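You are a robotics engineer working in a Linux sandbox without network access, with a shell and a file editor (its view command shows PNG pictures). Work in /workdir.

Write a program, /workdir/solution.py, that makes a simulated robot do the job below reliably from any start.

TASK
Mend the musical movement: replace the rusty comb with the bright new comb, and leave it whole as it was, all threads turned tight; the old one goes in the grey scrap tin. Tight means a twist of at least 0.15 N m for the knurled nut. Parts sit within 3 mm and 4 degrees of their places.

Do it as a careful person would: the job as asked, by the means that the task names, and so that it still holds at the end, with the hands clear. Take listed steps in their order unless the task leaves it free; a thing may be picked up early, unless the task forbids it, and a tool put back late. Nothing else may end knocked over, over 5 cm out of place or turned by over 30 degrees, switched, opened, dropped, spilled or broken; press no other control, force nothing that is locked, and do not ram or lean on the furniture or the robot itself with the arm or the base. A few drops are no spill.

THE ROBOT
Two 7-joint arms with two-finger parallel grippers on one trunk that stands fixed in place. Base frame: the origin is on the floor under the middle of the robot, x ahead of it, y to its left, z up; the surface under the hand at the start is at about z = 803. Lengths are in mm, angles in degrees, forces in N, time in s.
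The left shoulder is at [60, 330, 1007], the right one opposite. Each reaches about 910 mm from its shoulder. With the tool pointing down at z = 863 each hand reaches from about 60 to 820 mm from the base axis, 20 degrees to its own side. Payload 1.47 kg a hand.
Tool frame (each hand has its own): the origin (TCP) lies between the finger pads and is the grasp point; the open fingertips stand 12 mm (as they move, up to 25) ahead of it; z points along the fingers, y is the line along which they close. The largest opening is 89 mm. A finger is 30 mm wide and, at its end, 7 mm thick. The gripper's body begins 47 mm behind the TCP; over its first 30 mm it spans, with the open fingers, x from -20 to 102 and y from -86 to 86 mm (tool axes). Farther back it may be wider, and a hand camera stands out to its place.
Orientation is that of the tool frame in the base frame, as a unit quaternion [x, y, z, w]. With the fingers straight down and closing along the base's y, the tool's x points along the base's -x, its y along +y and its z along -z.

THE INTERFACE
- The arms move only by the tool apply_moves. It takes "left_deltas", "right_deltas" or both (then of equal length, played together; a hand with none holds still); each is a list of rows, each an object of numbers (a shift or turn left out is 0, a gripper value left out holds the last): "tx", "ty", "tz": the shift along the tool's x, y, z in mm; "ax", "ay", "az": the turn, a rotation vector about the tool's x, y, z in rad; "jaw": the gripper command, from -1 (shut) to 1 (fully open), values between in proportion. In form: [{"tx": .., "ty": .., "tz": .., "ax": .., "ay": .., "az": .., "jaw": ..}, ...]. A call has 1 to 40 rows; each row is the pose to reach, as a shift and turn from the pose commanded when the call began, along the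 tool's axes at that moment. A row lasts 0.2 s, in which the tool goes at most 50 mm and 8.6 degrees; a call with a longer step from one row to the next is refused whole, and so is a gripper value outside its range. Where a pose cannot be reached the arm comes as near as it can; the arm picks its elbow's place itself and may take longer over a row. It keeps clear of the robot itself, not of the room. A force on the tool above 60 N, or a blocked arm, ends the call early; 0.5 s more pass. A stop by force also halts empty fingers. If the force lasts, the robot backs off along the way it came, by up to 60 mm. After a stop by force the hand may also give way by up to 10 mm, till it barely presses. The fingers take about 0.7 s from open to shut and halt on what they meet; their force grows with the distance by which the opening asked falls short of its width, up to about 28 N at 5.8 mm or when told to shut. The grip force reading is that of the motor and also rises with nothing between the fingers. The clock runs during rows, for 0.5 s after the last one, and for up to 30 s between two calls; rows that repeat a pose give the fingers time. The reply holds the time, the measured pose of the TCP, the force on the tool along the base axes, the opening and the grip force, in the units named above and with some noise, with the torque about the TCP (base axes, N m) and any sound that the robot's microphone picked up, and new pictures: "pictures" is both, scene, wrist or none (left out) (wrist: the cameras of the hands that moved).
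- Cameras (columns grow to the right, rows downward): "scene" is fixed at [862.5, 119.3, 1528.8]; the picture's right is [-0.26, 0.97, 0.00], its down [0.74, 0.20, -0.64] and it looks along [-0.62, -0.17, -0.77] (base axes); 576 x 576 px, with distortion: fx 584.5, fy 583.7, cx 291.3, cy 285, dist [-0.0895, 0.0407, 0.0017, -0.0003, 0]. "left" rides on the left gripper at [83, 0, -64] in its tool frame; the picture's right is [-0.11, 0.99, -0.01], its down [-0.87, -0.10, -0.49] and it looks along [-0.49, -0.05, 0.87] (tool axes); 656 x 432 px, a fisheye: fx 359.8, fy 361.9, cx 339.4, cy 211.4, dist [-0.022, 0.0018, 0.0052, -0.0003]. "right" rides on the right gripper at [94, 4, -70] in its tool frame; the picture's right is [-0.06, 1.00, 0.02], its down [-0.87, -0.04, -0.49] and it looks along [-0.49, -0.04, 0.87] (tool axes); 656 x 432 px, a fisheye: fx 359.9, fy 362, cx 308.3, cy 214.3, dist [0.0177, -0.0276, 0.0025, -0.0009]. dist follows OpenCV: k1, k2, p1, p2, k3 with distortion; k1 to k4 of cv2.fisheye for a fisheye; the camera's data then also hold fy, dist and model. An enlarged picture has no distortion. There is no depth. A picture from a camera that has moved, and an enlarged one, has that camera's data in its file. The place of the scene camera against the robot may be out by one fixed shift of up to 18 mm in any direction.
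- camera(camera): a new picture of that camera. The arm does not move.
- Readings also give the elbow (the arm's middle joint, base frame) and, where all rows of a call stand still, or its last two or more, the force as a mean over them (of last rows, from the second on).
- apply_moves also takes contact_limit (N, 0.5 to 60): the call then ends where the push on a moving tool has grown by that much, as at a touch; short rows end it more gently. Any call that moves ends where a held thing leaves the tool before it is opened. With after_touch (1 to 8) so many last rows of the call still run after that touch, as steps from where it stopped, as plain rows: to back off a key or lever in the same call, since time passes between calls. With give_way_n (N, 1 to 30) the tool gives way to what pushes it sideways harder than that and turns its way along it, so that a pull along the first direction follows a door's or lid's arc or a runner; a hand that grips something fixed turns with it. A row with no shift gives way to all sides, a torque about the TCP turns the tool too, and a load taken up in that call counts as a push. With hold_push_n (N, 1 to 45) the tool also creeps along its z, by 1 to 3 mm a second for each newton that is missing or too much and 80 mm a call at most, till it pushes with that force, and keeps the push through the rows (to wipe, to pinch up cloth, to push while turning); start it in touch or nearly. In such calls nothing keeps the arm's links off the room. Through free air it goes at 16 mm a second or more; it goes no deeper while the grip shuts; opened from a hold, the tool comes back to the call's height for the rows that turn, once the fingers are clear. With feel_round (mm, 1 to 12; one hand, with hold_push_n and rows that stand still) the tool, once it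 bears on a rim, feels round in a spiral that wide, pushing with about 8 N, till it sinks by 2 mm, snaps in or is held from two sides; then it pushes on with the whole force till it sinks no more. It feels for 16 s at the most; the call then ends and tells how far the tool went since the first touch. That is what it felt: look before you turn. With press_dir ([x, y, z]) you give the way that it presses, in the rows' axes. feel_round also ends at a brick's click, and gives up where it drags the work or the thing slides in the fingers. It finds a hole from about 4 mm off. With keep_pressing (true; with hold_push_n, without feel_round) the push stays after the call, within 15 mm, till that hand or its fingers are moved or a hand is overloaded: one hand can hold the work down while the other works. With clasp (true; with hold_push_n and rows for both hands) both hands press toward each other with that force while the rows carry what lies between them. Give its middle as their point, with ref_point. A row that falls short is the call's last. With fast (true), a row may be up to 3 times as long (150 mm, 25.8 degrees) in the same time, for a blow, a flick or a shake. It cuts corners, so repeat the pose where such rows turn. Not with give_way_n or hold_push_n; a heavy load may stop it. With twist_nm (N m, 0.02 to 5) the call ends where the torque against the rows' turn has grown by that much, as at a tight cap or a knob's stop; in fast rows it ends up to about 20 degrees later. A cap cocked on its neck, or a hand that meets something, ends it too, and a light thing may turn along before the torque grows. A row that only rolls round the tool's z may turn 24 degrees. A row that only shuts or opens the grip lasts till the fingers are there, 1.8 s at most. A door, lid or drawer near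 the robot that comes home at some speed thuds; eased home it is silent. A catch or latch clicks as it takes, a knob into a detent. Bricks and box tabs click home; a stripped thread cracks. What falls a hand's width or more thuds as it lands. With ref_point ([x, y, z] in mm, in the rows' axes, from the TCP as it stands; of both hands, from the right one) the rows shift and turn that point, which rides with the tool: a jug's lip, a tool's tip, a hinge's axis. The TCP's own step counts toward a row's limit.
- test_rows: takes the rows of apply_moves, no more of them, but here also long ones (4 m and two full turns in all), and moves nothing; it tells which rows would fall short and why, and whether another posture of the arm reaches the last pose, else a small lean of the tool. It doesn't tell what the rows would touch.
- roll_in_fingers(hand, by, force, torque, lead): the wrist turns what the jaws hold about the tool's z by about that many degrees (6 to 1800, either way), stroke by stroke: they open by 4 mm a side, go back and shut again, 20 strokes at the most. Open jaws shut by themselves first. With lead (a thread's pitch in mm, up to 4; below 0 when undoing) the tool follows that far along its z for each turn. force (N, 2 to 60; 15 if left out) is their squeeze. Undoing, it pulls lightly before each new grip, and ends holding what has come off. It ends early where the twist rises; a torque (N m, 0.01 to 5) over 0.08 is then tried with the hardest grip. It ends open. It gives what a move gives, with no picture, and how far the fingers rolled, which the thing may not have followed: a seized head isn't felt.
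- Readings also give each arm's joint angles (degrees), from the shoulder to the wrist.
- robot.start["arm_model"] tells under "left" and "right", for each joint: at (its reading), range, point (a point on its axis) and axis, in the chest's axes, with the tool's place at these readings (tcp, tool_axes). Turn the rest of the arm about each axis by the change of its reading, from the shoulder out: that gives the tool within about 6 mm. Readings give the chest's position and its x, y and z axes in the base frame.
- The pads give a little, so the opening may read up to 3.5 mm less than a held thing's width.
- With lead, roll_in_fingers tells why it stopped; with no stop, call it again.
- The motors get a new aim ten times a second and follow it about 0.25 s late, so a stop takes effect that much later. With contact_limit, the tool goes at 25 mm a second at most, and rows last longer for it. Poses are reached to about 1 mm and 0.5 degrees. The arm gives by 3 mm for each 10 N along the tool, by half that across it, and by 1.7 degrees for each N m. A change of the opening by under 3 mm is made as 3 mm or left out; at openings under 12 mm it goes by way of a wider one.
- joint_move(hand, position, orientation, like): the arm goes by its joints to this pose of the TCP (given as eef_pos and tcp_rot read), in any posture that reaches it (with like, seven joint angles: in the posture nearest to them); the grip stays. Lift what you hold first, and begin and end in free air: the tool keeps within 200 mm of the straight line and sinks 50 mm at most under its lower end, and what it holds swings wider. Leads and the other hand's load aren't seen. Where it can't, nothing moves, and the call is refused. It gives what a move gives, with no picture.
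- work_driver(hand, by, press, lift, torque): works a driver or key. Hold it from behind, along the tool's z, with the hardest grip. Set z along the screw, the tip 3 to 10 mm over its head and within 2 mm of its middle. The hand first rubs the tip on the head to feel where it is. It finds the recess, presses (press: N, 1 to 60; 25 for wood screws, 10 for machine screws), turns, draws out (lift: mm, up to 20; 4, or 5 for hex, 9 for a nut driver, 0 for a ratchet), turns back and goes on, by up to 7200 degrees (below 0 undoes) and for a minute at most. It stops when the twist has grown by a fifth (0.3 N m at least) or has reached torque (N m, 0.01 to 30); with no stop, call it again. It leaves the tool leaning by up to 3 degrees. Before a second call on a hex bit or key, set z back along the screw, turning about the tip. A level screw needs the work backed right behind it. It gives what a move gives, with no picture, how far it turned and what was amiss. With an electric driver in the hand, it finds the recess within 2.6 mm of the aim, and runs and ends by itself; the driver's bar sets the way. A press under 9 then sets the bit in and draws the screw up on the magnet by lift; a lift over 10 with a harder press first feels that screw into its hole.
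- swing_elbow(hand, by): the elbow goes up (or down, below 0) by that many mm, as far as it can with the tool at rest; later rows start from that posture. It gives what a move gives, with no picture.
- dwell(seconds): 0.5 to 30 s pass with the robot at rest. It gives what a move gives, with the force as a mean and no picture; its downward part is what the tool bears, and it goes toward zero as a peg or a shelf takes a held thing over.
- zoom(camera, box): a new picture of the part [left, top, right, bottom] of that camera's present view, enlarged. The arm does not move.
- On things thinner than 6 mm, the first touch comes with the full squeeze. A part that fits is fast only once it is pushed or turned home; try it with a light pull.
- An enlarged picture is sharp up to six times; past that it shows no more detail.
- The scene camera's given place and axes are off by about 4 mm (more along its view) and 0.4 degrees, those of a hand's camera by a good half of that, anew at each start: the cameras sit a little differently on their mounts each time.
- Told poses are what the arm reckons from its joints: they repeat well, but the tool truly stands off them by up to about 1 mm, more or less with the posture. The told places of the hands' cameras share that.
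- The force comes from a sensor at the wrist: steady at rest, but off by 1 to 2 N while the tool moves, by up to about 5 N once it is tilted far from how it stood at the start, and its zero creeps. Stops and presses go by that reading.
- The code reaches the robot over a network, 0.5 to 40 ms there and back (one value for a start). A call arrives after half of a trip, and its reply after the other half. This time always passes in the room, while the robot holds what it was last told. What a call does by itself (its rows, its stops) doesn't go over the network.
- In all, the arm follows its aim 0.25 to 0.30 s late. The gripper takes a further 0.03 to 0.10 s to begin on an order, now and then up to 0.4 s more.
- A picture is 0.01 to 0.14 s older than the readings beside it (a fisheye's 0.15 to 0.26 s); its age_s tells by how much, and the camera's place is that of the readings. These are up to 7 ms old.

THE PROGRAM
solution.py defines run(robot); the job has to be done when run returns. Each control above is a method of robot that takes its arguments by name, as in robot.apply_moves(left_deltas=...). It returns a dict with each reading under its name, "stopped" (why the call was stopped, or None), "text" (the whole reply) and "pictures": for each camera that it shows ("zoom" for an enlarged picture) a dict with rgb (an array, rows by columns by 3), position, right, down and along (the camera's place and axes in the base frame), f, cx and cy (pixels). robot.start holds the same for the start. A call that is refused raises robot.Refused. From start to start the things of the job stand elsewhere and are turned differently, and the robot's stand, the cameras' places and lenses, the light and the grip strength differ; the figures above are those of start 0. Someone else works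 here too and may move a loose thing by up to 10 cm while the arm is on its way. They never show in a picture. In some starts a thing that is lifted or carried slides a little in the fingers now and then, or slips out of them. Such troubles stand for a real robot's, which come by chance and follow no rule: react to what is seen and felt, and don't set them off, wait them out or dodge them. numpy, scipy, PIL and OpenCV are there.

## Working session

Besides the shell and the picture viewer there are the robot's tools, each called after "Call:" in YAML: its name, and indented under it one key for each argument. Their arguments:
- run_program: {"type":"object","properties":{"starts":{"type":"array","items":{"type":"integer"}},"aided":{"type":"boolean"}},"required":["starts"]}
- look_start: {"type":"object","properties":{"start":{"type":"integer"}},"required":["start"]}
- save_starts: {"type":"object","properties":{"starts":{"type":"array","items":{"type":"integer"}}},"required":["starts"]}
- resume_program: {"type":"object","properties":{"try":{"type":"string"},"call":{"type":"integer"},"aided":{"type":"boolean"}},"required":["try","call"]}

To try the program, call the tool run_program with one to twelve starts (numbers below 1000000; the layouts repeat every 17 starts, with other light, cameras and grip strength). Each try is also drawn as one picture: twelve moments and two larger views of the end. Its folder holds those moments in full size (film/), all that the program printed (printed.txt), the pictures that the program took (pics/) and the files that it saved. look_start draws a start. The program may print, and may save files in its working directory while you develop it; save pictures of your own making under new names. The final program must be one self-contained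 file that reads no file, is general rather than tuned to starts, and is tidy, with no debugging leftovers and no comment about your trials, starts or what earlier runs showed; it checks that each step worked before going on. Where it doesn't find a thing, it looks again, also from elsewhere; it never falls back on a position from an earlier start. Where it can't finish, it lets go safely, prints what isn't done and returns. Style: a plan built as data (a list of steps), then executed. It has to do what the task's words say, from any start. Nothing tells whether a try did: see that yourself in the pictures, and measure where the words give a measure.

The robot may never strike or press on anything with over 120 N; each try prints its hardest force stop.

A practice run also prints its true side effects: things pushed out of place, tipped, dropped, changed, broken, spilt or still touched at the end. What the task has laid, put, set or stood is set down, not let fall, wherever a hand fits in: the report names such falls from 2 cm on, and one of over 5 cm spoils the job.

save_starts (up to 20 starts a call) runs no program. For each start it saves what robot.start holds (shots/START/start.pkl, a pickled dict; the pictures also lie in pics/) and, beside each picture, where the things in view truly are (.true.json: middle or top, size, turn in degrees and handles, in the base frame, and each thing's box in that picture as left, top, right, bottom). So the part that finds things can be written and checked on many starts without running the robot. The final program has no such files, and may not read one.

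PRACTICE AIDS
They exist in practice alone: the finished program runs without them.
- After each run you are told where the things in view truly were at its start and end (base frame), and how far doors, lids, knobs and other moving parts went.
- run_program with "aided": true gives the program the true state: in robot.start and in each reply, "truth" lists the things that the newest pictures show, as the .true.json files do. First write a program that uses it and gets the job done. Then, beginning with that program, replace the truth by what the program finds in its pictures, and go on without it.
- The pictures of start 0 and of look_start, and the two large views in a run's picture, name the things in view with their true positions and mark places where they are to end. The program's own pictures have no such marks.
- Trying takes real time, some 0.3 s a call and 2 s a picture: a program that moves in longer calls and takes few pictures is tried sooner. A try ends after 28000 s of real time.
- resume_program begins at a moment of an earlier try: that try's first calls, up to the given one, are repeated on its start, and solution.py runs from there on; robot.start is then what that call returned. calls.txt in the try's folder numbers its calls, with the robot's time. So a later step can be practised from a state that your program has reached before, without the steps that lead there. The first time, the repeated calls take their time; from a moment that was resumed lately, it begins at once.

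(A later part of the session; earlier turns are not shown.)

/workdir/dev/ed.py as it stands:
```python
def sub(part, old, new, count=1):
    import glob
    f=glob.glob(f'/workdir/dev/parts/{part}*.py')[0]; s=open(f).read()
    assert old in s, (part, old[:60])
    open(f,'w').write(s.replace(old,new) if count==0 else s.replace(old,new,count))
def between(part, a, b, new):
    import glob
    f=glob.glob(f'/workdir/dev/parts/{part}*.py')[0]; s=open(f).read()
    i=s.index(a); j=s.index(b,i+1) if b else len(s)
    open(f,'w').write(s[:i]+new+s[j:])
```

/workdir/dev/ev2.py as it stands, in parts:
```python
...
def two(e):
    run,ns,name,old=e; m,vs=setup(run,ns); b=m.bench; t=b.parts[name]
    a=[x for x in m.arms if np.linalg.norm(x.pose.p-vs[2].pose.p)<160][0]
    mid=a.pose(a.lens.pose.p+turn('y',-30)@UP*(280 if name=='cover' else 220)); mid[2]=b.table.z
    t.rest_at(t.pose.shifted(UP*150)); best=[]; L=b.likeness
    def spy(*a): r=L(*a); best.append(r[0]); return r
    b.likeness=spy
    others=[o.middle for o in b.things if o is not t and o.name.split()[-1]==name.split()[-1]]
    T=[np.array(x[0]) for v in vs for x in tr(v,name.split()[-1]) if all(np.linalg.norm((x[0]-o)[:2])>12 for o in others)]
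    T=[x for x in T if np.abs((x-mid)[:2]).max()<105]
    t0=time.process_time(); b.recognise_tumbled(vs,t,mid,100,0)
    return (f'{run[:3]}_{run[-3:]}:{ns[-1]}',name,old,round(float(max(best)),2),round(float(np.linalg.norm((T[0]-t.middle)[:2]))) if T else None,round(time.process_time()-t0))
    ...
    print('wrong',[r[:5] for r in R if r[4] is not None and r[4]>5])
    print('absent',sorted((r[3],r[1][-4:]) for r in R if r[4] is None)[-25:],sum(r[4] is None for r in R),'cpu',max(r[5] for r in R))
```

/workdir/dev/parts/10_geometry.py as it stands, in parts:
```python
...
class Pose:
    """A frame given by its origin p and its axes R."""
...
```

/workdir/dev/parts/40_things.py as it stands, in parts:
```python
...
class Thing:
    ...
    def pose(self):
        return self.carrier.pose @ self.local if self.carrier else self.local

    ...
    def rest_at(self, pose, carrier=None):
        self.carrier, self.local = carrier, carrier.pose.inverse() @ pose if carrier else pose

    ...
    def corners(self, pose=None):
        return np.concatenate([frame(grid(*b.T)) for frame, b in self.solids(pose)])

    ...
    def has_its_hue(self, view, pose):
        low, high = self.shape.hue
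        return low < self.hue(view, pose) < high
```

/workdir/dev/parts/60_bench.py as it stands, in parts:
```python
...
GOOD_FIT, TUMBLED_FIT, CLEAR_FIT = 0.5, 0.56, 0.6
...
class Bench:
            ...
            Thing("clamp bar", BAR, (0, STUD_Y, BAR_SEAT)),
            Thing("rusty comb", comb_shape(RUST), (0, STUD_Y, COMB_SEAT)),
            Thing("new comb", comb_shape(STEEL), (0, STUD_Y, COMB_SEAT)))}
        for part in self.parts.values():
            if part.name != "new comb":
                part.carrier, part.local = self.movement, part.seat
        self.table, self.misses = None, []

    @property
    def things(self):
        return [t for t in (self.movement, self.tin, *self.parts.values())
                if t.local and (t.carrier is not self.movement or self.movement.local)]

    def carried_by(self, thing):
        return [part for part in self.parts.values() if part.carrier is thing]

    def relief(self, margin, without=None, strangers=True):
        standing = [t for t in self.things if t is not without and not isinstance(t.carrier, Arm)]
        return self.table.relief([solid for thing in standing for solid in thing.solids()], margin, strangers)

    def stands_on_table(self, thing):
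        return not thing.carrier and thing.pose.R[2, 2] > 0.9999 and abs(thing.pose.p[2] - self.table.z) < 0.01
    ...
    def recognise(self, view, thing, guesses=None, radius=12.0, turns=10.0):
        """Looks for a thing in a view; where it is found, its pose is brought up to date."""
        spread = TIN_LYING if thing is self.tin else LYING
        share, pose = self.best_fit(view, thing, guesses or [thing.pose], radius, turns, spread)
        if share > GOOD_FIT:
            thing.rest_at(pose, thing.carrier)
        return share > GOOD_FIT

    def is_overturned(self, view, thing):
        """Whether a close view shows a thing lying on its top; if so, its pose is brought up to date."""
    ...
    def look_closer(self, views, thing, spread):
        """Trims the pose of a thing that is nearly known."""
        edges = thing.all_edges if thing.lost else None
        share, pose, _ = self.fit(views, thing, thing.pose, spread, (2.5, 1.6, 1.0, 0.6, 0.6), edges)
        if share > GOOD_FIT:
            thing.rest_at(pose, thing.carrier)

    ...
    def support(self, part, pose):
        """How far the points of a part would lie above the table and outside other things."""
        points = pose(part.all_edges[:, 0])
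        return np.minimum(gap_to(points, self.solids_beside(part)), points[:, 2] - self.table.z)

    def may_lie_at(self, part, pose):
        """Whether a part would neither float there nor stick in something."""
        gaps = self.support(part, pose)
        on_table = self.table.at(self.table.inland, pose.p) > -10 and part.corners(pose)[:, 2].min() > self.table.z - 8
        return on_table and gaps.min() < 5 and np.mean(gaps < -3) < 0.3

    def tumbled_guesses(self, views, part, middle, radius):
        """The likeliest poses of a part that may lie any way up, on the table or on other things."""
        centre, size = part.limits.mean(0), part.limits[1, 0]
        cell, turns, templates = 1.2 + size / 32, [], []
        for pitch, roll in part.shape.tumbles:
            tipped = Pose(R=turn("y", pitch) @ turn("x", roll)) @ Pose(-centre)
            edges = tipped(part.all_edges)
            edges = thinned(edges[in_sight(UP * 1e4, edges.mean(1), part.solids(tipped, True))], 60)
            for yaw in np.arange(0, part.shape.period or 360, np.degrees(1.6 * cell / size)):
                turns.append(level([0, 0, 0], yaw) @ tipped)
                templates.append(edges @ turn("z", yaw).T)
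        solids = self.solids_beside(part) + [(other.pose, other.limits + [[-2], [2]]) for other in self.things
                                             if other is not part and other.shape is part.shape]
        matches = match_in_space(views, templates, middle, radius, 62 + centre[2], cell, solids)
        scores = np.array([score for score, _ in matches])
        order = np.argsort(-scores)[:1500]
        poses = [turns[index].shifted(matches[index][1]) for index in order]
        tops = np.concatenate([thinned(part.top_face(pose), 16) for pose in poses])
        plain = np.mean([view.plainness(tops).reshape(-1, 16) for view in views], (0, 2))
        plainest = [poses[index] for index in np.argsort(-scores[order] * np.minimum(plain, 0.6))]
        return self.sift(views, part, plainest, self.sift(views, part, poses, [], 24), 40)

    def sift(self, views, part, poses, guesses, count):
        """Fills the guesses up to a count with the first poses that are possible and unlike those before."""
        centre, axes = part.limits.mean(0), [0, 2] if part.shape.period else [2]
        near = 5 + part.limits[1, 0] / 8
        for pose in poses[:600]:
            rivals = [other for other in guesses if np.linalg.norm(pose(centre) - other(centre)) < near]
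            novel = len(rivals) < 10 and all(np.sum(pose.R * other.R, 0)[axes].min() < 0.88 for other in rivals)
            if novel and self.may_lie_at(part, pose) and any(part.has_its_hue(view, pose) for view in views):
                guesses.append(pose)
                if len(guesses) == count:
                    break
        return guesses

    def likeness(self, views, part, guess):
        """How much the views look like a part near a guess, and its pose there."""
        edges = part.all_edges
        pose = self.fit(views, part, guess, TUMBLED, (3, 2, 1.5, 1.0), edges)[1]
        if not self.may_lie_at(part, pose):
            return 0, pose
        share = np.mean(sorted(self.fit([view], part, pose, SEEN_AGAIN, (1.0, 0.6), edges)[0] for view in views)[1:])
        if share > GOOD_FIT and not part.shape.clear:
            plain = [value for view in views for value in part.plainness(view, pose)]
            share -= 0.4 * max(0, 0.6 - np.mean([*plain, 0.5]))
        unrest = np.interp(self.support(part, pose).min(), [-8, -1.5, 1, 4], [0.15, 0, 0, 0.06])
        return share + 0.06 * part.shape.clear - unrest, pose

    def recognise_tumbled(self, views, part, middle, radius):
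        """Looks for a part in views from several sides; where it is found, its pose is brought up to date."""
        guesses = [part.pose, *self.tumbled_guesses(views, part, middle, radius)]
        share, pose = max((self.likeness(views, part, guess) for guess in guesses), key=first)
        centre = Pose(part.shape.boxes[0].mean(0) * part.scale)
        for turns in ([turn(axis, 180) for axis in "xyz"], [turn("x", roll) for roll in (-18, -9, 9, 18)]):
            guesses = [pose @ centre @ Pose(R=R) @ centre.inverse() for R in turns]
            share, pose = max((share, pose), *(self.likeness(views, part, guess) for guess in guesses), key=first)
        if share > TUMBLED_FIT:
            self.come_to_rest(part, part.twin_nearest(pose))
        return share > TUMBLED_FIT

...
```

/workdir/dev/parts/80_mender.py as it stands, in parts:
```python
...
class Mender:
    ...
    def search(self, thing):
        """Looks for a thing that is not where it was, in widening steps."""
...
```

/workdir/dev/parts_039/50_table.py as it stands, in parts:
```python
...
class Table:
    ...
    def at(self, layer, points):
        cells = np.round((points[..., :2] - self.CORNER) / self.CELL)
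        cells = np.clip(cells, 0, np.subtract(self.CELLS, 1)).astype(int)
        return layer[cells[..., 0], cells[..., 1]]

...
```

```bash
cd /workdir/dev; cat parts/35_arm.py parts/50_table.py
```

```text
# --------------------------------------------------------------------- arms

ROUGH_TABLE_HEIGHT = 803.0
FULL_OPENING = 89.0
WRIST_BEHIND, WRIST_ASIDE = 247.0, 76.0     # from the TCP to the middle of the wrist
UPPER_ARM, FOREARM, FOREARM_KINK = 298.0, 351.0, 13.0
LEAST_STRETCH, EASY_STRETCH, FULL_STRETCH = 200.0, 630.0, 640.0     # from the shoulder to that middle
FULL_ROLL = 160.0
READY_JOINTS = [30, 20, 0, 90, 0, 70, 0]    # elbow up, all joints far from their limits
RESTING_JOINTS = [10, -45, 0, 118, 0, 100, -90]
WIDEST_ZOOM = 216                           # pixels to each side
ROW_KEYS = ("tx", "ty", "tz", "ax", "ay", "az")
FINGER_EDGES = np.concatenate([edge * [1, side, 1] for side in (-1, 1) for edge in (
    segment([14.6, 52.6, 9.6], [14.6, 52.6, -2.4], 0.7), segment([14.6, 47.5, 11.2], [14.6, 50.5, 11.2], 0.5),
    segment([9.6, 44.4, 10.3], [-10.4, 44.4, 10.3], 1), segment([-14.0, 44.4, 5.6], [-14.0, 44.4, -14.4], 1.5))])


def hand_boxes(opening):
    """The room that fingers, camera and wrist take, in the tool frame."""
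    pad, tip = opening / 2, tips_ahead(opening)
    return [box(-x, x, side * (pad + inner), side * (pad + outer), back, tip - front) for side in (-1, 1)
            for x, inner, outer, back, front in ((15, 0, 8, tip - 38, 0), (8.5, 0, 14.3, tip - 45, 11),
                                                 (16, -3, 19, -60, 40), (18, -8, 42, -77, 51))
            ] + [box(-22, 24, -60, 60, -80, -44), box(-62, 45, -64, 64, -250, -77), box(58, 118, -32, 32, -130, -44)]


@lru_cache(maxsize=64)
def hand_points(opening, pitch=13, back=-135):
    points = np.concatenate([lattice(limits, pitch) for limits in hand_boxes(opening) if limits[1, 2] > back])
    return points[points[:, 2] > back]


def tips_ahead(opening):
    """How far the fingertips stand ahead of the TCP."""
    return np.interp(opening, [0, 15, 22, 32, 50, 70, 89], [24.5, 25.0, 25.0, 24.5, 22.4, 18.3, 12.0])


class Arm:
    """One arm with its camera, moved by poses in the base frame."""

    def __init__(self, robot, side):
        self.robot, self.side = robot, side
        self.shoulder = np.add(robot.start["chest position"], robot.start["arm_model"][side]["point"][0])
        self.outward = np.sign(self.shoulder[1])
        self.note(robot.start)
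        self.aim, self.grip, self.held, self.resting = self.pose, None, None, False
        self.lens = View(robot.start["pictures"][side])
        self.lens.pose = self.pose.inverse() @ self.lens.pose
        self.lens_error, self.idle_twist, self.fell_short, self.unreached = np.zeros(3), 0.0, False, []

    def note(self, reply):
        self.reply = reply
        self.pose = Pose(self.reading("eef_pos"), Rotation.from_quat(self.reading("tcp_rot")).as_matrix())
        self.opening = self.reading("opening")

    def reading(self, name):
        return self.reply[f"{self.side}_{name}"]

    def bearing(self, p):
        return heading(np.subtract(p[:2], self.shoulder[:2]))

    def stretch(self, pose):
        """The least distance from shoulder to wrist that this tool pose needs."""
        axis = pose.R[:, 2]
        to_wrist = pose.p - WRIST_BEHIND * axis - self.shoulder
        return np.hypot(to_wrist @ axis, np.linalg.norm(np.cross(to_wrist, axis), axis=-1) - WRIST_ASIDE)

    def bend(self, pose):
        """Roughly the angle between forearm and tool, with the elbow up; a straight wrist cannot steer."""
        to_wrist, stretch = pose.p - WRIST_BEHIND * pose.R[:, 2] - self.shoulder, self.stretch(pose)
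        at_wrist = np.arccos(np.clip((stretch ** 2 + FOREARM ** 2 - UPPER_ARM ** 2) / (2 * FOREARM * stretch), -1, 1))
        dip = at_wrist + np.radians(FOREARM_KINK) - np.arcsin(np.clip(to_wrist[..., 2] / stretch, -1, 1))
        along = np.cos(dip) * (unit(to_wrist * [1, 1, 0]) @ pose.R[:, 2]) - np.sin(dip) * pose.R[2, 2]
        return np.degrees(np.arccos(np.clip(along, -1, 1)))

    def wrist_points(self, pose):
        """The underside of the wrist at a tool pose."""
        axis = pose.R[:, 2]
        behind = pose.p - WRIST_BEHIND * axis
        aside = unit(np.cross(axis, np.cross(self.shoulder - behind, axis)))
        return behind + WRIST_ASIDE * aside + lattice(box(-55, 55, -55, 55, -50, -50), 22)

    def tangled(self):
        """Whether the arm has wound itself toward the limits of its joints."""
        return self.fell_short or max(np.abs(self.reading("joint angles"))[[0, 2, 4]]) > 125

    def drawn_in(self, pose, limit=EASY_STRETCH):
        """The pose, shifted level in line with the shoulder until it is within reach."""
        inward = unit((self.shoulder - pose.p) * [1, 1, 0])
        for _ in range(8):
            stretch = self.stretch(pose)
            pose = pose.shifted(inward * (stretch - np.clip(stretch, LEAST_STRETCH - 10, limit)))
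        return pose

    def coordinates(self, pose):
        """Position, roll of the wrist from the middle of its range, and tilt of a tool pose."""
        yaw, tilt = pose.spin()
        return np.r_[pose.p, wrap(yaw - self.bearing(pose.p)), tilt]

    def pose_at(self, c):
        tilt = Rotation.from_rotvec([c[4], c[5], 0], degrees=True).as_matrix()
        return Pose(c[:3], tilt @ downward(c[:3], c[3] + self.bearing(c)).R)

    def roll(self, pose):
        return self.coordinates(pose)[3]

    def line(self, start, goal, step):
        """Poses, one to a row, on a way that keeps the wrist within its range."""
        a, b = self.coordinates(start), self.coordinates(goal)
        poses = [self.pose_at(a + (b - a) * t) for t in np.linspace(0, 1, 7)]
        fastest = 6 * max(u.angle_to(v) for u, v in zip(poses, poses[1:]))
        count = int(np.ceil(max(start.distance_to(goal) / step, fastest / 7.5, 1)))
        return [self.pose_at(a + (b - a) * k / count) for k in range(1, count + 1)]

    def screwing(self, degrees, pace, pitch):
        """Poses that roll the tool, counterclockwise from above, and follow a thread."""
        angles = np.linspace(0, degrees, int(np.ceil(max(abs(degrees) / pace, 1))) + 1)[1:]
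        return [self.aim @ level([0, 0, -pitch * angle / 360], -angle) for angle in angles]

    def facing(self, point, distance, roll=0, lean=30):
        """The tool pose in which the camera looks at a point; straight down, unless told otherwise."""
        tool = downward([0, 0, 0], self.bearing(point) + roll, lean)
        return tool.shifted(point - tool(self.lens.pose.p + turn("y", -30) @ UP * distance))

    def play(self, poses, opening=None, **options):
        """Runs through the poses; tells why the move was stopped, or None."""
        for begin in range(0, len(poses), 40):
            chunk, rows, turned = poses[begin:begin + 40], [], np.zeros(3)
            for pose in chunk:
                step = self.aim.inverse() @ pose
                short = Rotation.from_matrix(step.R).as_rotvec()
                turned = short - 2 * np.pi * unit(short) if np.linalg.norm(short - turned) > np.pi else short
                rows.append(dict(zip(ROW_KEYS, np.round(np.r_[step.p, turned], 5).tolist())))
            if opening is not None:
                rows[0]["jaw"] = float(np.clip(2 * opening / FULL_OPENING - 1, -1, 1))
            self.note(self.robot.apply_moves(**{f"{self.side}_deltas": rows}, **options))
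            stopped, goal = self.reply["stopped"], chunk[-1]
            if not stopped and (self.pose.distance_to(goal) > 8 or self.pose.angle_to(goal) > 4):
                stopped, self.fell_short = "it fell short", True
                self.unreached.append(poses[-1])
            unturned = self.aim.angle_to(goal) < 0.05 and self.pose.angle_to(goal) < 0.8
            self.aim = Pose(self.pose.p, goal.R if unturned else self.pose.R) if stopped else goal
            self.check_grip()
            if stopped:
                return stopped
        return None

    def check_grip(self):
        if self.held and self.opening < 0.4 * self.grip.width:
            thing, self.held = self.held, None
            thing.rest_at(thing.pose)
            thing.lost = True
            raise Trouble(f"the {thing.name} slipped out of the fingers")

    def follow(self, poses, **options):
        stopped = self.play(poses, **options)
        if stopped:
            raise Trouble(f"the {self.side} arm was stopped: {stopped}")

    def move(self, goal, step=35.0, **options):
        self.follow(self.line(self.aim, goal, step) + [goal] * 2, **options)

    def swing_to(self, goal, joints):
        """Goes to a pose by its joints, into the posture nearest to the given one."""
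        self.note(self.robot.joint_move(hand=self.side, position=goal.p.tolist(), like=joints,
                                        orientation=Rotation.from_matrix(goal.R).as_quat().tolist()))
        self.aim, self.fell_short = self.pose if self.reply["stopped"] else goal, False
        self.check_grip()

    def rest(self):
        """Takes the hand up and out of the way."""
        if self.resting:
            return
        raised = self.drawn_in(self.aim.at_height(max(self.aim.p[2], ROUGH_TABLE_HEIGHT + 190)))
        aside = self.pose_at([300, 420 * self.outward, ROUGH_TABLE_HEIGHT + 350, -100 * self.outward, 0, 0])
        self.play(self.line(self.aim, raised, 35) + [raised] * 2)
        if self.tangled() or self.play(self.line(self.aim, aside, 35) + [aside] * 2):
            self.swing_to(aside, RESTING_JOINTS)
        self.resting = True

    def get_ready(self):
        """Brings a resting or tangled arm over the table, into the posture that it works in."""
        if self.tangled():
            self.rest()
        if self.resting:
            self.resting, bearing = False, -self.outward * READY_JOINTS[0]
            ahead = downward(level(self.shoulder, bearing)([540, 0, 0]), bearing)
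            self.swing_to(ahead.at_height(ROUGH_TABLE_HEIGHT + 215), READY_JOINTS)

    def feel(self, shift, limit, step=2.0):
        """Shifts the tool until it meets something; tells whether it did."""
        return self.feel_along([self.aim.shifted(shift)], limit, step)

    def feel_along(self, corners, limit, step=2.0):
        poses = [pose for a, b in zip([self.aim, *corners], corners) for pose in self.line(a, b, step)]
        return bool(self.play(poses, contact_limit=limit))

    def bear_on(self, depth, limit=3):
        """Goes down until it meets something and rests lightly on that; tells whether it did."""
        met = self.feel(-UP * depth, limit)
        if met:
            self.follow([self.aim.shifted(-UP * 2)] * 2)
        return met

    def set_jaws(self, opening):
        self.play([self.aim], opening)

    def settle(self, goal, tolerance=0.45):
        """Trims the pose until the fingertips stand where they should."""
        if self.pose.angle_to(goal) > 0.8:
            self.aim = self.pose
            self.move(goal)
        tips = [0, 0, 20]
        for _ in range(6):
            error = goal(tips) - self.pose(tips)
            size = np.linalg.norm(error * [1, 1, 0.4])
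            if size < tolerance:
                break
            self.follow([self.aim.shifted(error * (1 - 0.25 / size))] * 2)
        self.aim = Pose(goal.p, self.aim.R)

    def view_of(self, picture):
        hand = [(self.pose, limits + [[-1], [1]]) for limits in hand_boxes(self.opening)]
        return View(picture, self.pose.R @ self.lens_error, hand)

    def look(self, points=None):
        """A picture of the hand's camera, enlarged around these points."""
        if points is None:
            return self.view_of(self.robot.camera(camera=self.side)["pictures"][self.side])
        pixels, middle = (self.lens.project(self.pose.inverse()(p))[0] for p in (points, points.mean(0)))
        middle = np.clip(middle, WIDEST_ZOOM, self.lens.size - WIDEST_ZOOM)
        low = np.clip(pixels.min(0) - 8, middle - WIDEST_ZOOM, middle + WIDEST_ZOOM - 110)
        high = np.clip(pixels.max(0) + 8, low + 110, middle + WIDEST_ZOOM)
        frame = np.r_[low, high].round().astype(int).tolist()
        return self.view_of(self.robot.zoom(camera=self.side, box=frame)["pictures"]["zoom"])

    def calibrate(self, views, poses):
        """Finds where the camera truly sits from where it sees the open fingers."""
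        whole, trials = [View(view.picture) for view in views], []
        for guess in grid([-2, 2], [-1.5, 1.5], [-4, 0, 4]):
            shift, share = fit_edges(lambda d: [(v, pose(FINGER_EDGES - guess - d)) for v, pose in zip(whole, poses)],
                                     [3, 3, 3], (4, 2.5, 1.5, 0.8, 0.6))
            trials.append((share, guess + shift))
        share, self.lens_error = max(trials, key=first)
        if share < 0.55:
            raise Trouble(f"the {self.side} camera does not show its fingers clearly")
        return [View(view.picture, pose.R @ self.lens_error, view.hand) for view, pose in zip(views, poses)]


# -------------------------------------------------------------------- table

def disc(radius):
    return np.hypot(*np.ogrid[-radius:radius + 1, -radius:radius + 1]) <= radius + 0.3


def middle_value(layers):
    """The median over layers that have gaps; infinite where fewer than two tell."""
    count = np.isfinite(layers).sum(0)
    middle = np.take_along_axis(np.sort(layers, 0), count[None] // 2, 0)[0]
    return np.where(count >= 2, middle, np.inf)


def joined_to(seeds, mask):
    """The larger patches of a mask that reach the seeds."""
    labels = ndimage.label(mask)[0]
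    return mask & np.isin(labels, labels[seeds]) & (np.bincount(labels.ravel())[labels] > 150)


def outside(points, frame, limits):
    """How far points lie outside a level box, as seen from above."""
    local = frame.inverse()(points)[..., :2]
    return np.linalg.norm(local - np.clip(local, limits[0, :2], limits[1, :2]), axis=-1)


class Table:
    """A map of the table top: where it is bare, and how tall the strange things on it may be."""

    CELL, CORNER, CELLS = 3.0, np.array([120.0, -720.0]), (330, 480)
    SLIM, BULKY = 40.0, 128.0

    def __init__(self, views, z, things):
        self.z = z
        axes = [self.CORNER[k] + self.CELL * np.arange(self.CELLS[k]) for k in (0, 1)]
        self.points = grid(*axes, [z]).reshape(*self.CELLS, 3)
        gap = np.min([outside(self.points, *solid) for thing in things for solid in thing.solids()[:2]], 0)
        strangeness = middle_value([self.strangeness(view, (gap > 15) & (gap < 40)) for view in views])
        plain = ndimage.binary_opening(strangeness < 1, disc(2))
        joined = joined_to(gap < 22, plain)
        self.inland = self.distance_from_rim(joined | (gap == 0))
        known = np.isfinite(strangeness) & (self.inland > 9)
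        doubtful = known & ~plain & (gap > 20)
        strange = ndimage.binary_dilation(doubtful & (strangeness > 1.7), iterations=12, mask=doubtful)
        bulky = ndimage.distance_transform_edt(strange) * self.CELL > 27
        self.heights = np.maximum(self.SLIM * strange, self.BULKY * ndimage.binary_dilation(bulky, disc(7), 2))
        # The floor may look much like the table, so only a stricter outline counts as quite firm.
        sure = joined_to(gap < 30, ndimage.median_filter(strangeness, footprint=disc(4)) < 0.68) & joined
        bare = known & ~strange & (ndimage.binary_dilation(joined, disc(4)) | (gap <= 20))
        within = self.distance_from_rim(sure | (gap == 0)) + 4
        self.firm = bare * np.clip(within, np.minimum(self.inland / 4, 25), self.inland)

    def strangeness(self, view, border):
        """How unlike the bare top each cell looks in one view; 1 is the limit."""
        seen = ndimage.binary_erosion(view.sees(self.points[::3, ::3])).repeat(3, 0).repeat(3, 1)
        if (seen & border).sum() < 300:
            return np.full(self.CELLS, np.nan)
        colours = np.log(view.colours(self.points, 1.0) + 0.1)
        colours -= np.median(colours[seen & border], 0)
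        light = colours.mean(-1)
        hue = np.linalg.norm(colours - light[..., None], axis=-1)
        slope = np.linalg.norm(np.dstack([cv2.Sobel(colours, -1, *order) / 8 for order in ((0, 1), (1, 0))]), axis=-1)
        return np.where(seen, np.max([hue / 0.17, abs(light - 0.1) / 0.6, slope / 0.085], 0), np.nan)

    def distance_from_rim(self, top):
        """The table ends where its known top has a long straight border."""
        hull = cv2.approxPolyDP(cv2.convexHull(self.points[top][:, :2].astype(np.float32)), 8, True)[:, 0]
        beside, middle = ndimage.binary_dilation(top, disc(4)), self.points[top].mean(0)[:2]
        inland = np.full(self.CELLS, 1000.0)
        for a, b in zip(hull, np.roll(hull, 1, 0)):
            if np.linalg.norm(b - a) > 100 and self.at(beside, np.linspace(a, b, 40)).mean() > 0.55:
                normal = unit(b - a)[::-1] * [1, -1]
                inland = np.minimum(inland, (self.points[..., :2] - a) @ normal * np.sign((middle - a) @ normal))
        return inland

    def at(self, layer, points):
        cells = np.round((points[..., :2] - self.CORNER) / self.CELL)
        cells = np.clip(cells, 0, np.subtract(self.CELLS, 1)).astype(int)
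        return layer[cells[..., 0], cells[..., 1]]

    def relief(self, solids, margin, strangers=True):
        """The height of what stands on the table, each solid widened by the margin."""
        relief = (self.z + self.heights * strangers).astype(np.float32)
        for frame, limits in solids:
            corners = frame(grid(*(limits + np.outer([-margin, margin], [1, 1, 0])).T))
            outline = cv2.convexHull(np.round((corners[:, 1::-1] - self.CORNER[::-1]) / self.CELL).astype(np.int32))
            relief = np.maximum(relief, cv2.fillConvexPoly(np.zeros_like(relief), outline, corners[:, 2].max()))
        return relief

    def clearance(self, relief, points):
        return np.min(points[:, 2] - self.at(relief, points))

    def shun(self, point, radius):
        self.firm = np.minimum(self.firm, 3 * (np.linalg.norm((self.points - point)[..., :2], axis=-1) - radius))
```

View /workdir/runs/040_start214/film.png

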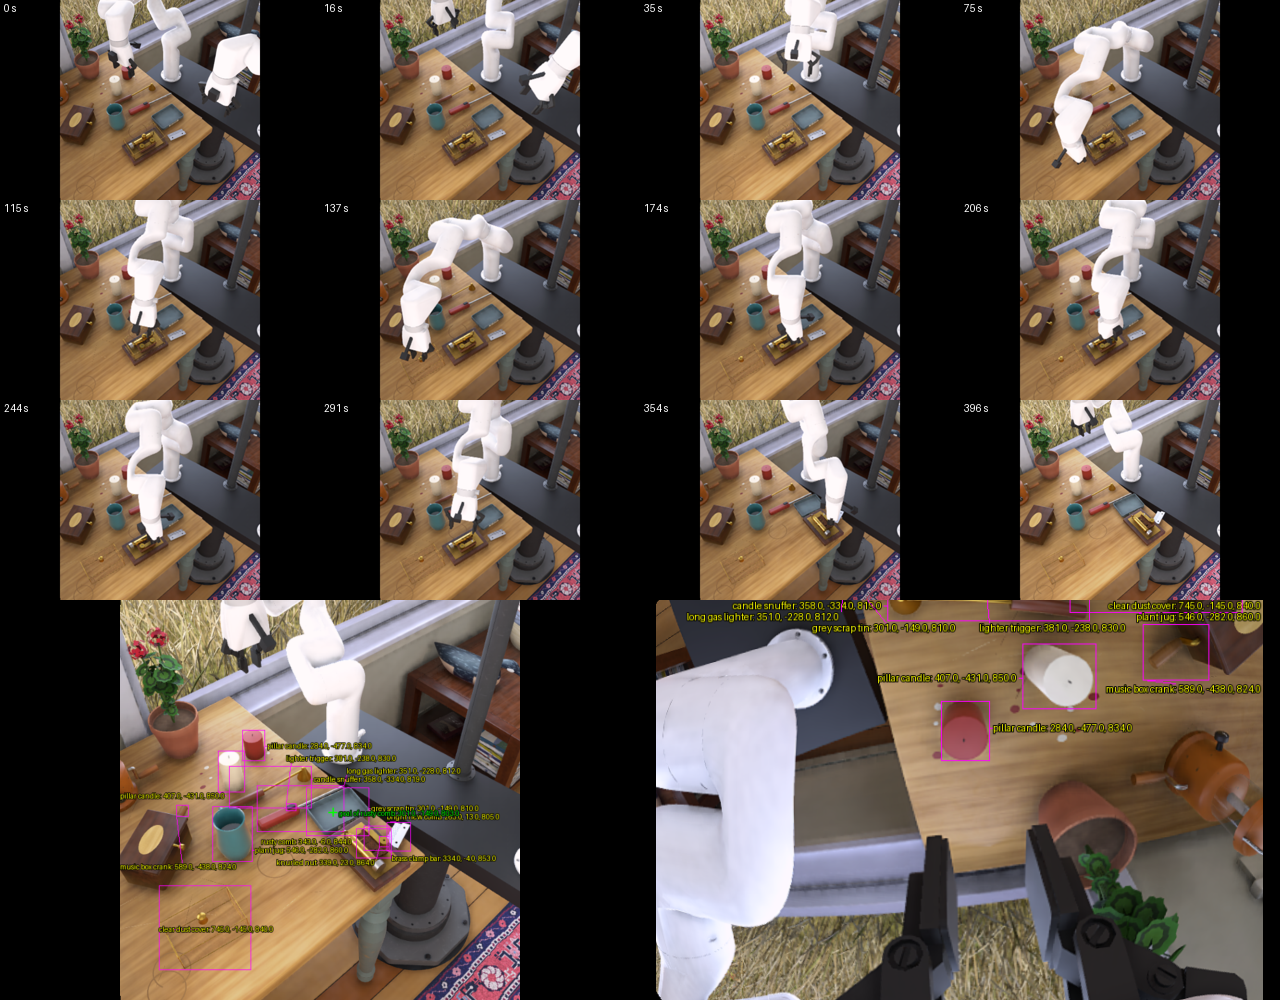

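```bash
cd /workdir/dev; grep -n "misses\|unreached" -B3 -A3 parts/70_reach.py | cut -c1-150; sed -n '/def any_grip/,/def best_stroke/p' parts/70_reach.py | head -40; grep -E "^ *(3[7-9][0-9]|4[0-9][0-9]|5[0-7][0-9]) " ../runs/040_start216/log.txt | grep -v "see movement" | cut -c1-165 | head -34; grep "lower first nut" ../runs/040_start216/log.txt | head -2; cat > x.py <<'E'
import re,glob,ast
out=[]
for f in sorted(glob.glob('/workdir/runs/0[34]*/moves.txt')):
    idle=None; po=0; pf=0; L=open(f).read().splitlines()
    for i,l in enumerate(L):
        m=re.search(r'F (\[.*?\]) M.*open (\S+)',l)
        if not m: continue
        fz=ast.literal_eval(m[1])[2]; o=float(m[2])
        if o<po-2: idle=pf
        if "'contact_limit': 7}" in l and 'stopped' not in l and idle is not None and fz<idle+3: out.append((round(idle-fz,1),f.split('/')[-2],l.split()[0]))
        po,pf=o,fz
out.sort(); print(len(out),out[len(out)//2],out[-12:])
E
python3 x.py
```

```text
76-    cost = (0.2 * roll + 3 * np.maximum(0, abs(stretch - 445) - 155) + 2 * np.maximum(0, 300 - pose.p[..., 0])
77-            + pose.tilt * np.interp(lean_out, [-1, -0.3, 0.6], [9, 3, 0]) + 12 * np.maximum(0, 28 - arm.bend(pose)))
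78-    cost = cost + 10 * np.maximum(0, -arm.outward * heading(outward.T) - 48)      # across the trunk
79:    for unreached in arm.unreached:
80:        cost = cost + 300 * (np.linalg.norm(pose.p - unreached.p, axis=-1) < 80) * (pose.angle_to(unreached) < 40)
81-    possible = (LEAST_STRETCH < stretch) & (stretch < FULL_STRETCH) & (roll < FULL_ROLL - 0.8 * pose.tilt)
82-    return np.where(possible, cost, np.inf)
83-
--
118-        holding = [(grip.tool, limits) for limits in hand_boxes(grip.width + 1.5)]
119-        hit = max(self.overlap(swept, tool(shut), *((pose @ grip.tool)(hand) for pose in way)),
120-                  -gap_to(swept, self.thing.solids()).min(), -gap_to(self.thing.all_edges[:, 0], holding).min())
121:        misses = sum(tool.distance_to(miss) < 7 and np.abs(np.diag(tool.R.T @ miss.R)).min() > 0.95
122:                     for miss in self.bench.misses)
123:        return np.inf if hit > leeway or misses > 1 else 120 * hit + 15 * min(near, 10) + 200 * misses
124-
125-    def usual_grips(self):
126-        """The usual grips that can be had."""
    def any_grip(self, arms, way, goals, either_way, leeway):
        """The best arm and grip for lifting a thing as it lies and turning it upright at a goal, or None."""
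        thing, options = self.thing, []
        ends = [thing.pose, *way[-1:]]
        for hold in thing.shape.holds:
            for grips in self.grips_at(*np.multiply(hold, thing.scale)):
                efforts = [(max(effort(arm, end @ grips[0].tool) for end in ends), arm) for arm in arms]
                for grip in grips if np.isfinite(min(efforts, key=first)[0]) else []:
                    cost = grip.cost + attitude_costs(thing, grip, either_way).min()
                    options += [(cost + more, arm, grip) for more, arm in efforts]

        def in_the_way(arm, grip):
            crowding = max(self.crowding(arm, end @ grip.tool, grip.opening, fingers=False) for end in ends)
            return crowding + self.blocking(grip, way, leeway)

        def dead_end(arm, grip):
            return 0 if self.choose([arm], [grip], tipped(goals, thing, attitudes(thing, grip, either_way))) else np.inf

        return cheapest(options, in_the_way, dead_end)

    def best_stroke(self, ahead):
372   see second nut True 0.84 0.84 (702.3 245.8 791.1 y62.8 t0.0) hue -1.04  ERR -1.1 -0.1 0.1 y-161 T0
375   grip second nut left 22.5 w 22.6 roll -50 tilt 0 stretch 575 dz -0.1
376   see second nut closer 0.79 0.40 0.28 0.27 0.92 (702.6 245.7 791.1 y62.8 t0.5) hue -1.13 inhand (0.0 0.1 27.9 y-120.0 t0.4) ERR -0.8 0.0 0.1 y-161 T0
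378 DROP second nut at local [-30. -25.  80.]
381 TROUBLE the second nut slipped out of the fingers
392   see second nut True r100 best 0.58 up 0.96  L[17, -5, 56, 84, -3, 17] (670.5 91.9 847.1 y-32.7 t17.0) hue 0.03  ERR 108.9 -21.9 56.1 y22 T0
401   see second nut True r28 best 0.63 up 0.07  L[6, -7, 58, 0, -1, -86] (673.4 102.6 849.5 y-116.7 t85.9) hue -0.13  ERR 121.4 -12.0 58.5 y-62 T0
401   any ('left', 'w 22.6 cost 19 block 0 way 0 lee 1.0', '(682.9 98.2 869.7 y-26.5 t10.0)', [336, 456, 278]) cpu 164
404   see second nut closer 0.36 (673.4 102.6 849.5 y-116.7 t85.9) hue -0.02  ERR 1.1 121.9 58.5 y-62 T0
410 TROUBLE the fingers did not close on the second nut
421   see second nut True r100 best 0.85 up 1.00  L[127, -8, 0, -30, 0, 0] (617.6 -5.4 791.1 y-146.9 t0.0) hue -1.21  ERR 0.4 0.6 0.1 y-92 T0
433   see second nut True r28 best 0.83 up 1.00  L[127, -6, 0, -99, 0, 0] (619.2 -6.4 791.1 y144.0 t0.0) hue -1.30  ERR -1.0 -0.8 0.1 y-161 T0
433   any ('right', 'w 22.6 cost 0 block 191 way 0 lee 1.0', '(619.2 -6.4 818.9 y129.0 t0.0)', [0]) cpu 192
436   see second nut closer 0.87 (619.0 -6.5 791.3 y144.0 t0.0) hue -0.41  ERR -1.0 -0.4 0.3 y-161 T0
439   grip second nut right 22.8 w 22.6 roll 99 tilt 0 stretch 573 dz 0.2
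444   lower second nut 0.4 (546.0 -12.0 791.1 y50.9 t0.0) 
455   see second nut True r100 best 0.79 up 1.00  L[163, -69, 0, 175, 0, 0] (547.0 -11.0 791.1 y58.9 t0.0) hue -1.27  ERR -0.6 -0.8 0.1 y-148 T0
464   see second nut True r28 best 0.79 up 1.00  L[163, -70, 0, -5, 0, 0] (546.9 -10.9 791.1 y-121.4 t0.0) hue -1.27  ERR -0.4 -0.8 0.1 y32 T0
470   see second nut True 0.85 0.85 (545.7 -10.5 791.1 y-121.4 t0.0) hue -1.24  ERR -0.6 0.2 0.1 y32 T0
473   grip second nut left 22.5 w 22.6 roll -6 tilt 0 stretch 521 dz -0.0
474   see second nut closer 0.78 0.38 0.25 0.26 0.91 (545.8 -10.4 791.1 y-121.4 t0.5) hue -1.22 inhand (0.3 0.1 28.0 y80.0 t0.7) ERR -0.6 0.3 0.1 y32 T0
477   see second nut True 0.93 0.93 0.93 0.18 0.18 0.38 (673.6 138.8 871.3 y-101.6 t0.4) hue -1.30 inhand (0.3 0.1 27.9 y80.0 t0.9) ERR -0.6 0.6 0.3 y31 T0
481   lower second nut 3.6 (672.2 138.9 849.3 y-101.9 t0.0) 
484   see second nut True 0.24 0.92 0.92 0.92 (672.9 138.7 853.6 y-116.8 t0.0) hue -1.22 local (0.0 0.0 4.2 y0.0 t0.0) ERR 0.1 -0.3 0.6 y14 T0
484 STEP tighten the second nut t 1066.8 real 1259 cpu 211
487   see second nut True 0.20 0.87 0.87 0.87 (673.8 139.3 853.5 y-116.7 t0.0) hue -0.61 local (-0.0 -0.0 4.2 y-0.0 t0.0) ERR -0.0 -0.9 0.5 y14 T0
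496   grip second nut left 22.8 w 22.6 roll 132 tilt 0 stretch 580 dz 0.2
555   twist 0.22999999999999998
558   see second nut True 0.80 0.80 0.23 0.20 (674.1 138.9 849.4 y-117.0 t0.0) hue -1.02 local (0.0 -0.0 0.1 y0.0 t0.0) ERR 0.1 -1.1 0.4 y118 T0
558 STEP put the first nut on its stud t 1198.1 real 1454 cpu 214
561   see first nut False 0.03 0.10 0.10 (618.2 -5.5 791.1 y39.4 t0.0) hue -0.75  ERR 151.8 -29.0 -57.9 y-86 T0
566   see first nut True 0.09 0.34 0.52 0.54 (598.9 -86.0 791.1 y39.4 t0.0) hue -0.64  ERR -176.6 -157.9 -57.9 y-86 T0
566   any None cpu 221
566   push None cpu 227
114   lower first nut -0.3 (618.0 -6.0 791.1 y39.4 t0.0) 
302 (0.9, '030_start201', '159') [(2.3, '030_start203', '532'), (2.3, '034_start209', '525'), (2.4, '030_start195', '44'), (2.4, '039_start217', '329'), (2.5, '030_start186', '40'), (2.5, '030_start203', '265'), (2.6, '034_start209', '49'), (2.8, '030_start205', '256'), (3.4, '040_start210', '790'), (4.1, '030_start197', '216'), (8.8, '040_start214', '147'), (12.6, '040_start216', '632')]
```

```bash
cd /workdir/dev; echo nuts; cat ../runs/0[234]*/log.txt | grep -E "see (first|second) nut True [0-9]" | grep -v "local\|inhand" | python3 -c "
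import sys,re
v=sorted(max(map(float,re.search(r'True ([\d. ]+) \(',l)[1].split())) for l in sys.stdin); print(len(v),v[:12])"
echo closer; cat ../runs/03[6-9]*/log.txt ../runs/040*/log.txt | grep closer | grep -v "movement\|inhand" | awk '{for(i=1;i<NF;i++) if($i=="closer") print $(i+1),$(i-1)}' | sort | head -14 | tr '\n' ';'
cat > e.py <<'E'
from ed import *
between('60_bench','    def may_lie_at(','    def tumbled_guesses(','''    def may_lie_at(self, views, part, pose):
        """Whether a part would neither float there nor stick in something, and no other part is taken for it."""
        gaps = self.support(part, pose)
        on_table = self.table.at(self.table.inland, pose.p) > -10 and part.corners(pose)[:, 2].min() > self.table.z - 8
        apart = all(np.linalg.norm(pose(part.core) - other.pose(other.core)) > 7
                    for other in self.parts.values() if other is not part and not other.lost)
        return on_table and apart and gaps.min() < 5 and np.mean(gaps < -3) < 0.3 and 1 < sum(
            part.has_its_hue(view, pose) for view in views)

''')
sub('60_bench','''if novel and self.may_lie_at(part, pose) and any(part.has_its_hue(view, pose) for view in views):''','''if novel and self.may_lie_at(views, part, pose):''')
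sub('60_bench','''if not self.may_lie_at(part, pose):''','''if not self.may_lie_at(views, part, pose):''')
sub('60_bench','''        centre = Pose(part.shape.boxes[0].mean(0) * part.scale)
''','''        centre = Pose(part.core)
''')
sub('40_things','''    @property
    def finger_room(''','''    @property
    def core(self):
        return self.shape.boxes[0].mean(0) * self.scale

    @property
    def finger_room(''')
sub('60_bench','''        """Trims the pose of a thing that is nearly known."""''','''        """Trims the pose of a thing that is nearly known; tells whether anything like it is there."""''')
sub('60_bench','''            thing.rest_at(pose, thing.carrier)

    def recognise_held(''','''            thing.rest_at(pose, thing.carrier)
        return share > GOOD_FIT / 2

    def recognise_held(''')
E
python3 e.py; sed -i 's/b.recognise_tumbled(vs,t,mid,100,0)/b.recognise_tumbled(vs,t,mid,100)/; s/(.030.,.036.,.037.,.039.,.026.)/("030","036","037","039","026","040")/; s/sorted((r\[3\],r\[1\]\[-4:\]) for r in R if r\[4\] is None)\[-25:\]/sorted((r[3],r[1][-4:],r[0]) for r in R if r[4] is None)[-12:]/; s/print(.right.,sorted(r\[3\] for r in R if r\[4\] is not None and r\[4\]<=5))/G=sorted(r[3] for r in R if r[4] is not None and r[4]<=5); print("right",len(G),G[:15])/' ev2.py; (OMP_NUM_THREADS=1 OPENBLAS_NUM_THREADS=1 python3 ev2.py > ev2.log 2>&1 &); sleep 5; sed -n '84,135p' parts/70_reach.py
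```

```text
nuts
249 [0.54, 0.54, 0.55, 0.64, 0.64, 0.65, 0.66, 0.69, 0.69, 0.71, 0.71, 0.73]
closer
0.01 nut;0.36 nut;0.46 nut;0.51 nut;0.53 nut;0.59 comb;0.63 comb;0.63 nut;0.64 comb;0.65 bar;0.65 nut;0.66 comb;0.66 nut;0.72 comb;
class Room:
    """The room that a hand has among all things but one."""

    def __init__(self, bench, thing):
        self.bench, self.thing, self.table = bench, thing, bench.table
        self.wide, self.close = bench.relief(8, thing), bench.relief(2, thing)
        self.known = bench.relief(2, thing, strangers=False)
        self.solids = [(frame, limits + np.outer([-1, 1], np.ptp(limits, axis=0) < [5, 5, 0]))     # thin ones widened
                       for frame, limits in bench.solids_beside(thing)]

    def overlap(self, *point_sets):
        """How deep points reach into the other things of the job."""
        points = np.concatenate(point_sets)
        points = points[points[:, 2] < self.table.at(self.wide, points)]
        return -gap_to(points, self.solids).min(initial=0) if len(points) else 0

    def crowding(self, arm, tool, opening, fingers=True):
        """The cost of coming close to other things, or of their hiding the fingers from the camera."""
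        hand = hand_points(opening)
        body = np.concatenate([tool(hand[hand[:, 2] < -35]), tool(LINE_OF_SIGHT), arm.wrist_points(tool)])
        lack = self.table.at(self.wide, body) + 4 - body[:, 2]
        if fingers:
            lack = np.r_[lack, self.table.at(self.close, tool(hand)) - 1 - tool(hand)[:, 2]]
        return 300 + 5 * lack.max() + 3 * np.sum(lack > 0) if lack.max() > 0 else 0

    def blocking(self, grip, way=(), leeway=1.0):
        """The cost of what is or has been in the fingers' way to a grip and on from it; infinite where it bars them."""
        tool, tips = self.thing.pose @ grip.tool, hand_points(grip.opening, 3.5, -5)
        if self.overlap(tool(tips[::5])) > leeway:
            return np.inf
        hand, shut = np.concatenate([hand_points(grip.opening), tips]), hand_points(round(grip.width) - 3, 3.5, -5)
        swept = np.concatenate([tool(hand) + way_out(tool) * back for back in (0, 7, 14, 21)])
        near = max(0, -self.table.clearance(self.known, swept))
        holding = [(grip.tool, limits) for limits in hand_boxes(grip.width + 1.5)]
        hit = max(self.overlap(swept, tool(shut), *((pose @ grip.tool)(hand) for pose in way)),
                  -gap_to(swept, self.thing.solids()).min(), -gap_to(self.thing.all_edges[:, 0], holding).min())
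        misses = sum(tool.distance_to(miss) < 7 and np.abs(np.diag(tool.R.T @ miss.R)).min() > 0.95
                     for miss in self.bench.misses)
        return np.inf if hit > leeway or misses > 1 else 120 * hit + 15 * min(near, 10) + 200 * misses

    def usual_grips(self):
        """The usual grips that can be had."""
        if self.thing.carrier:
            return usual_grips(self.thing)
        grips = usual_grips(self.thing) if self.bench.stands_on_table(self.thing) else []
        return [replace(grip, cost=grip.cost + self.blocking(grip)) for grip in grips]

    def grips_at(self, middle, span):
        """Grips across a span, from all sides that lie open: a list for each orientation of the tool."""
        width, pose = np.linalg.norm(span), self.thing.pose
        opening = min(FULL_OPENING, round(width) + 6)
```

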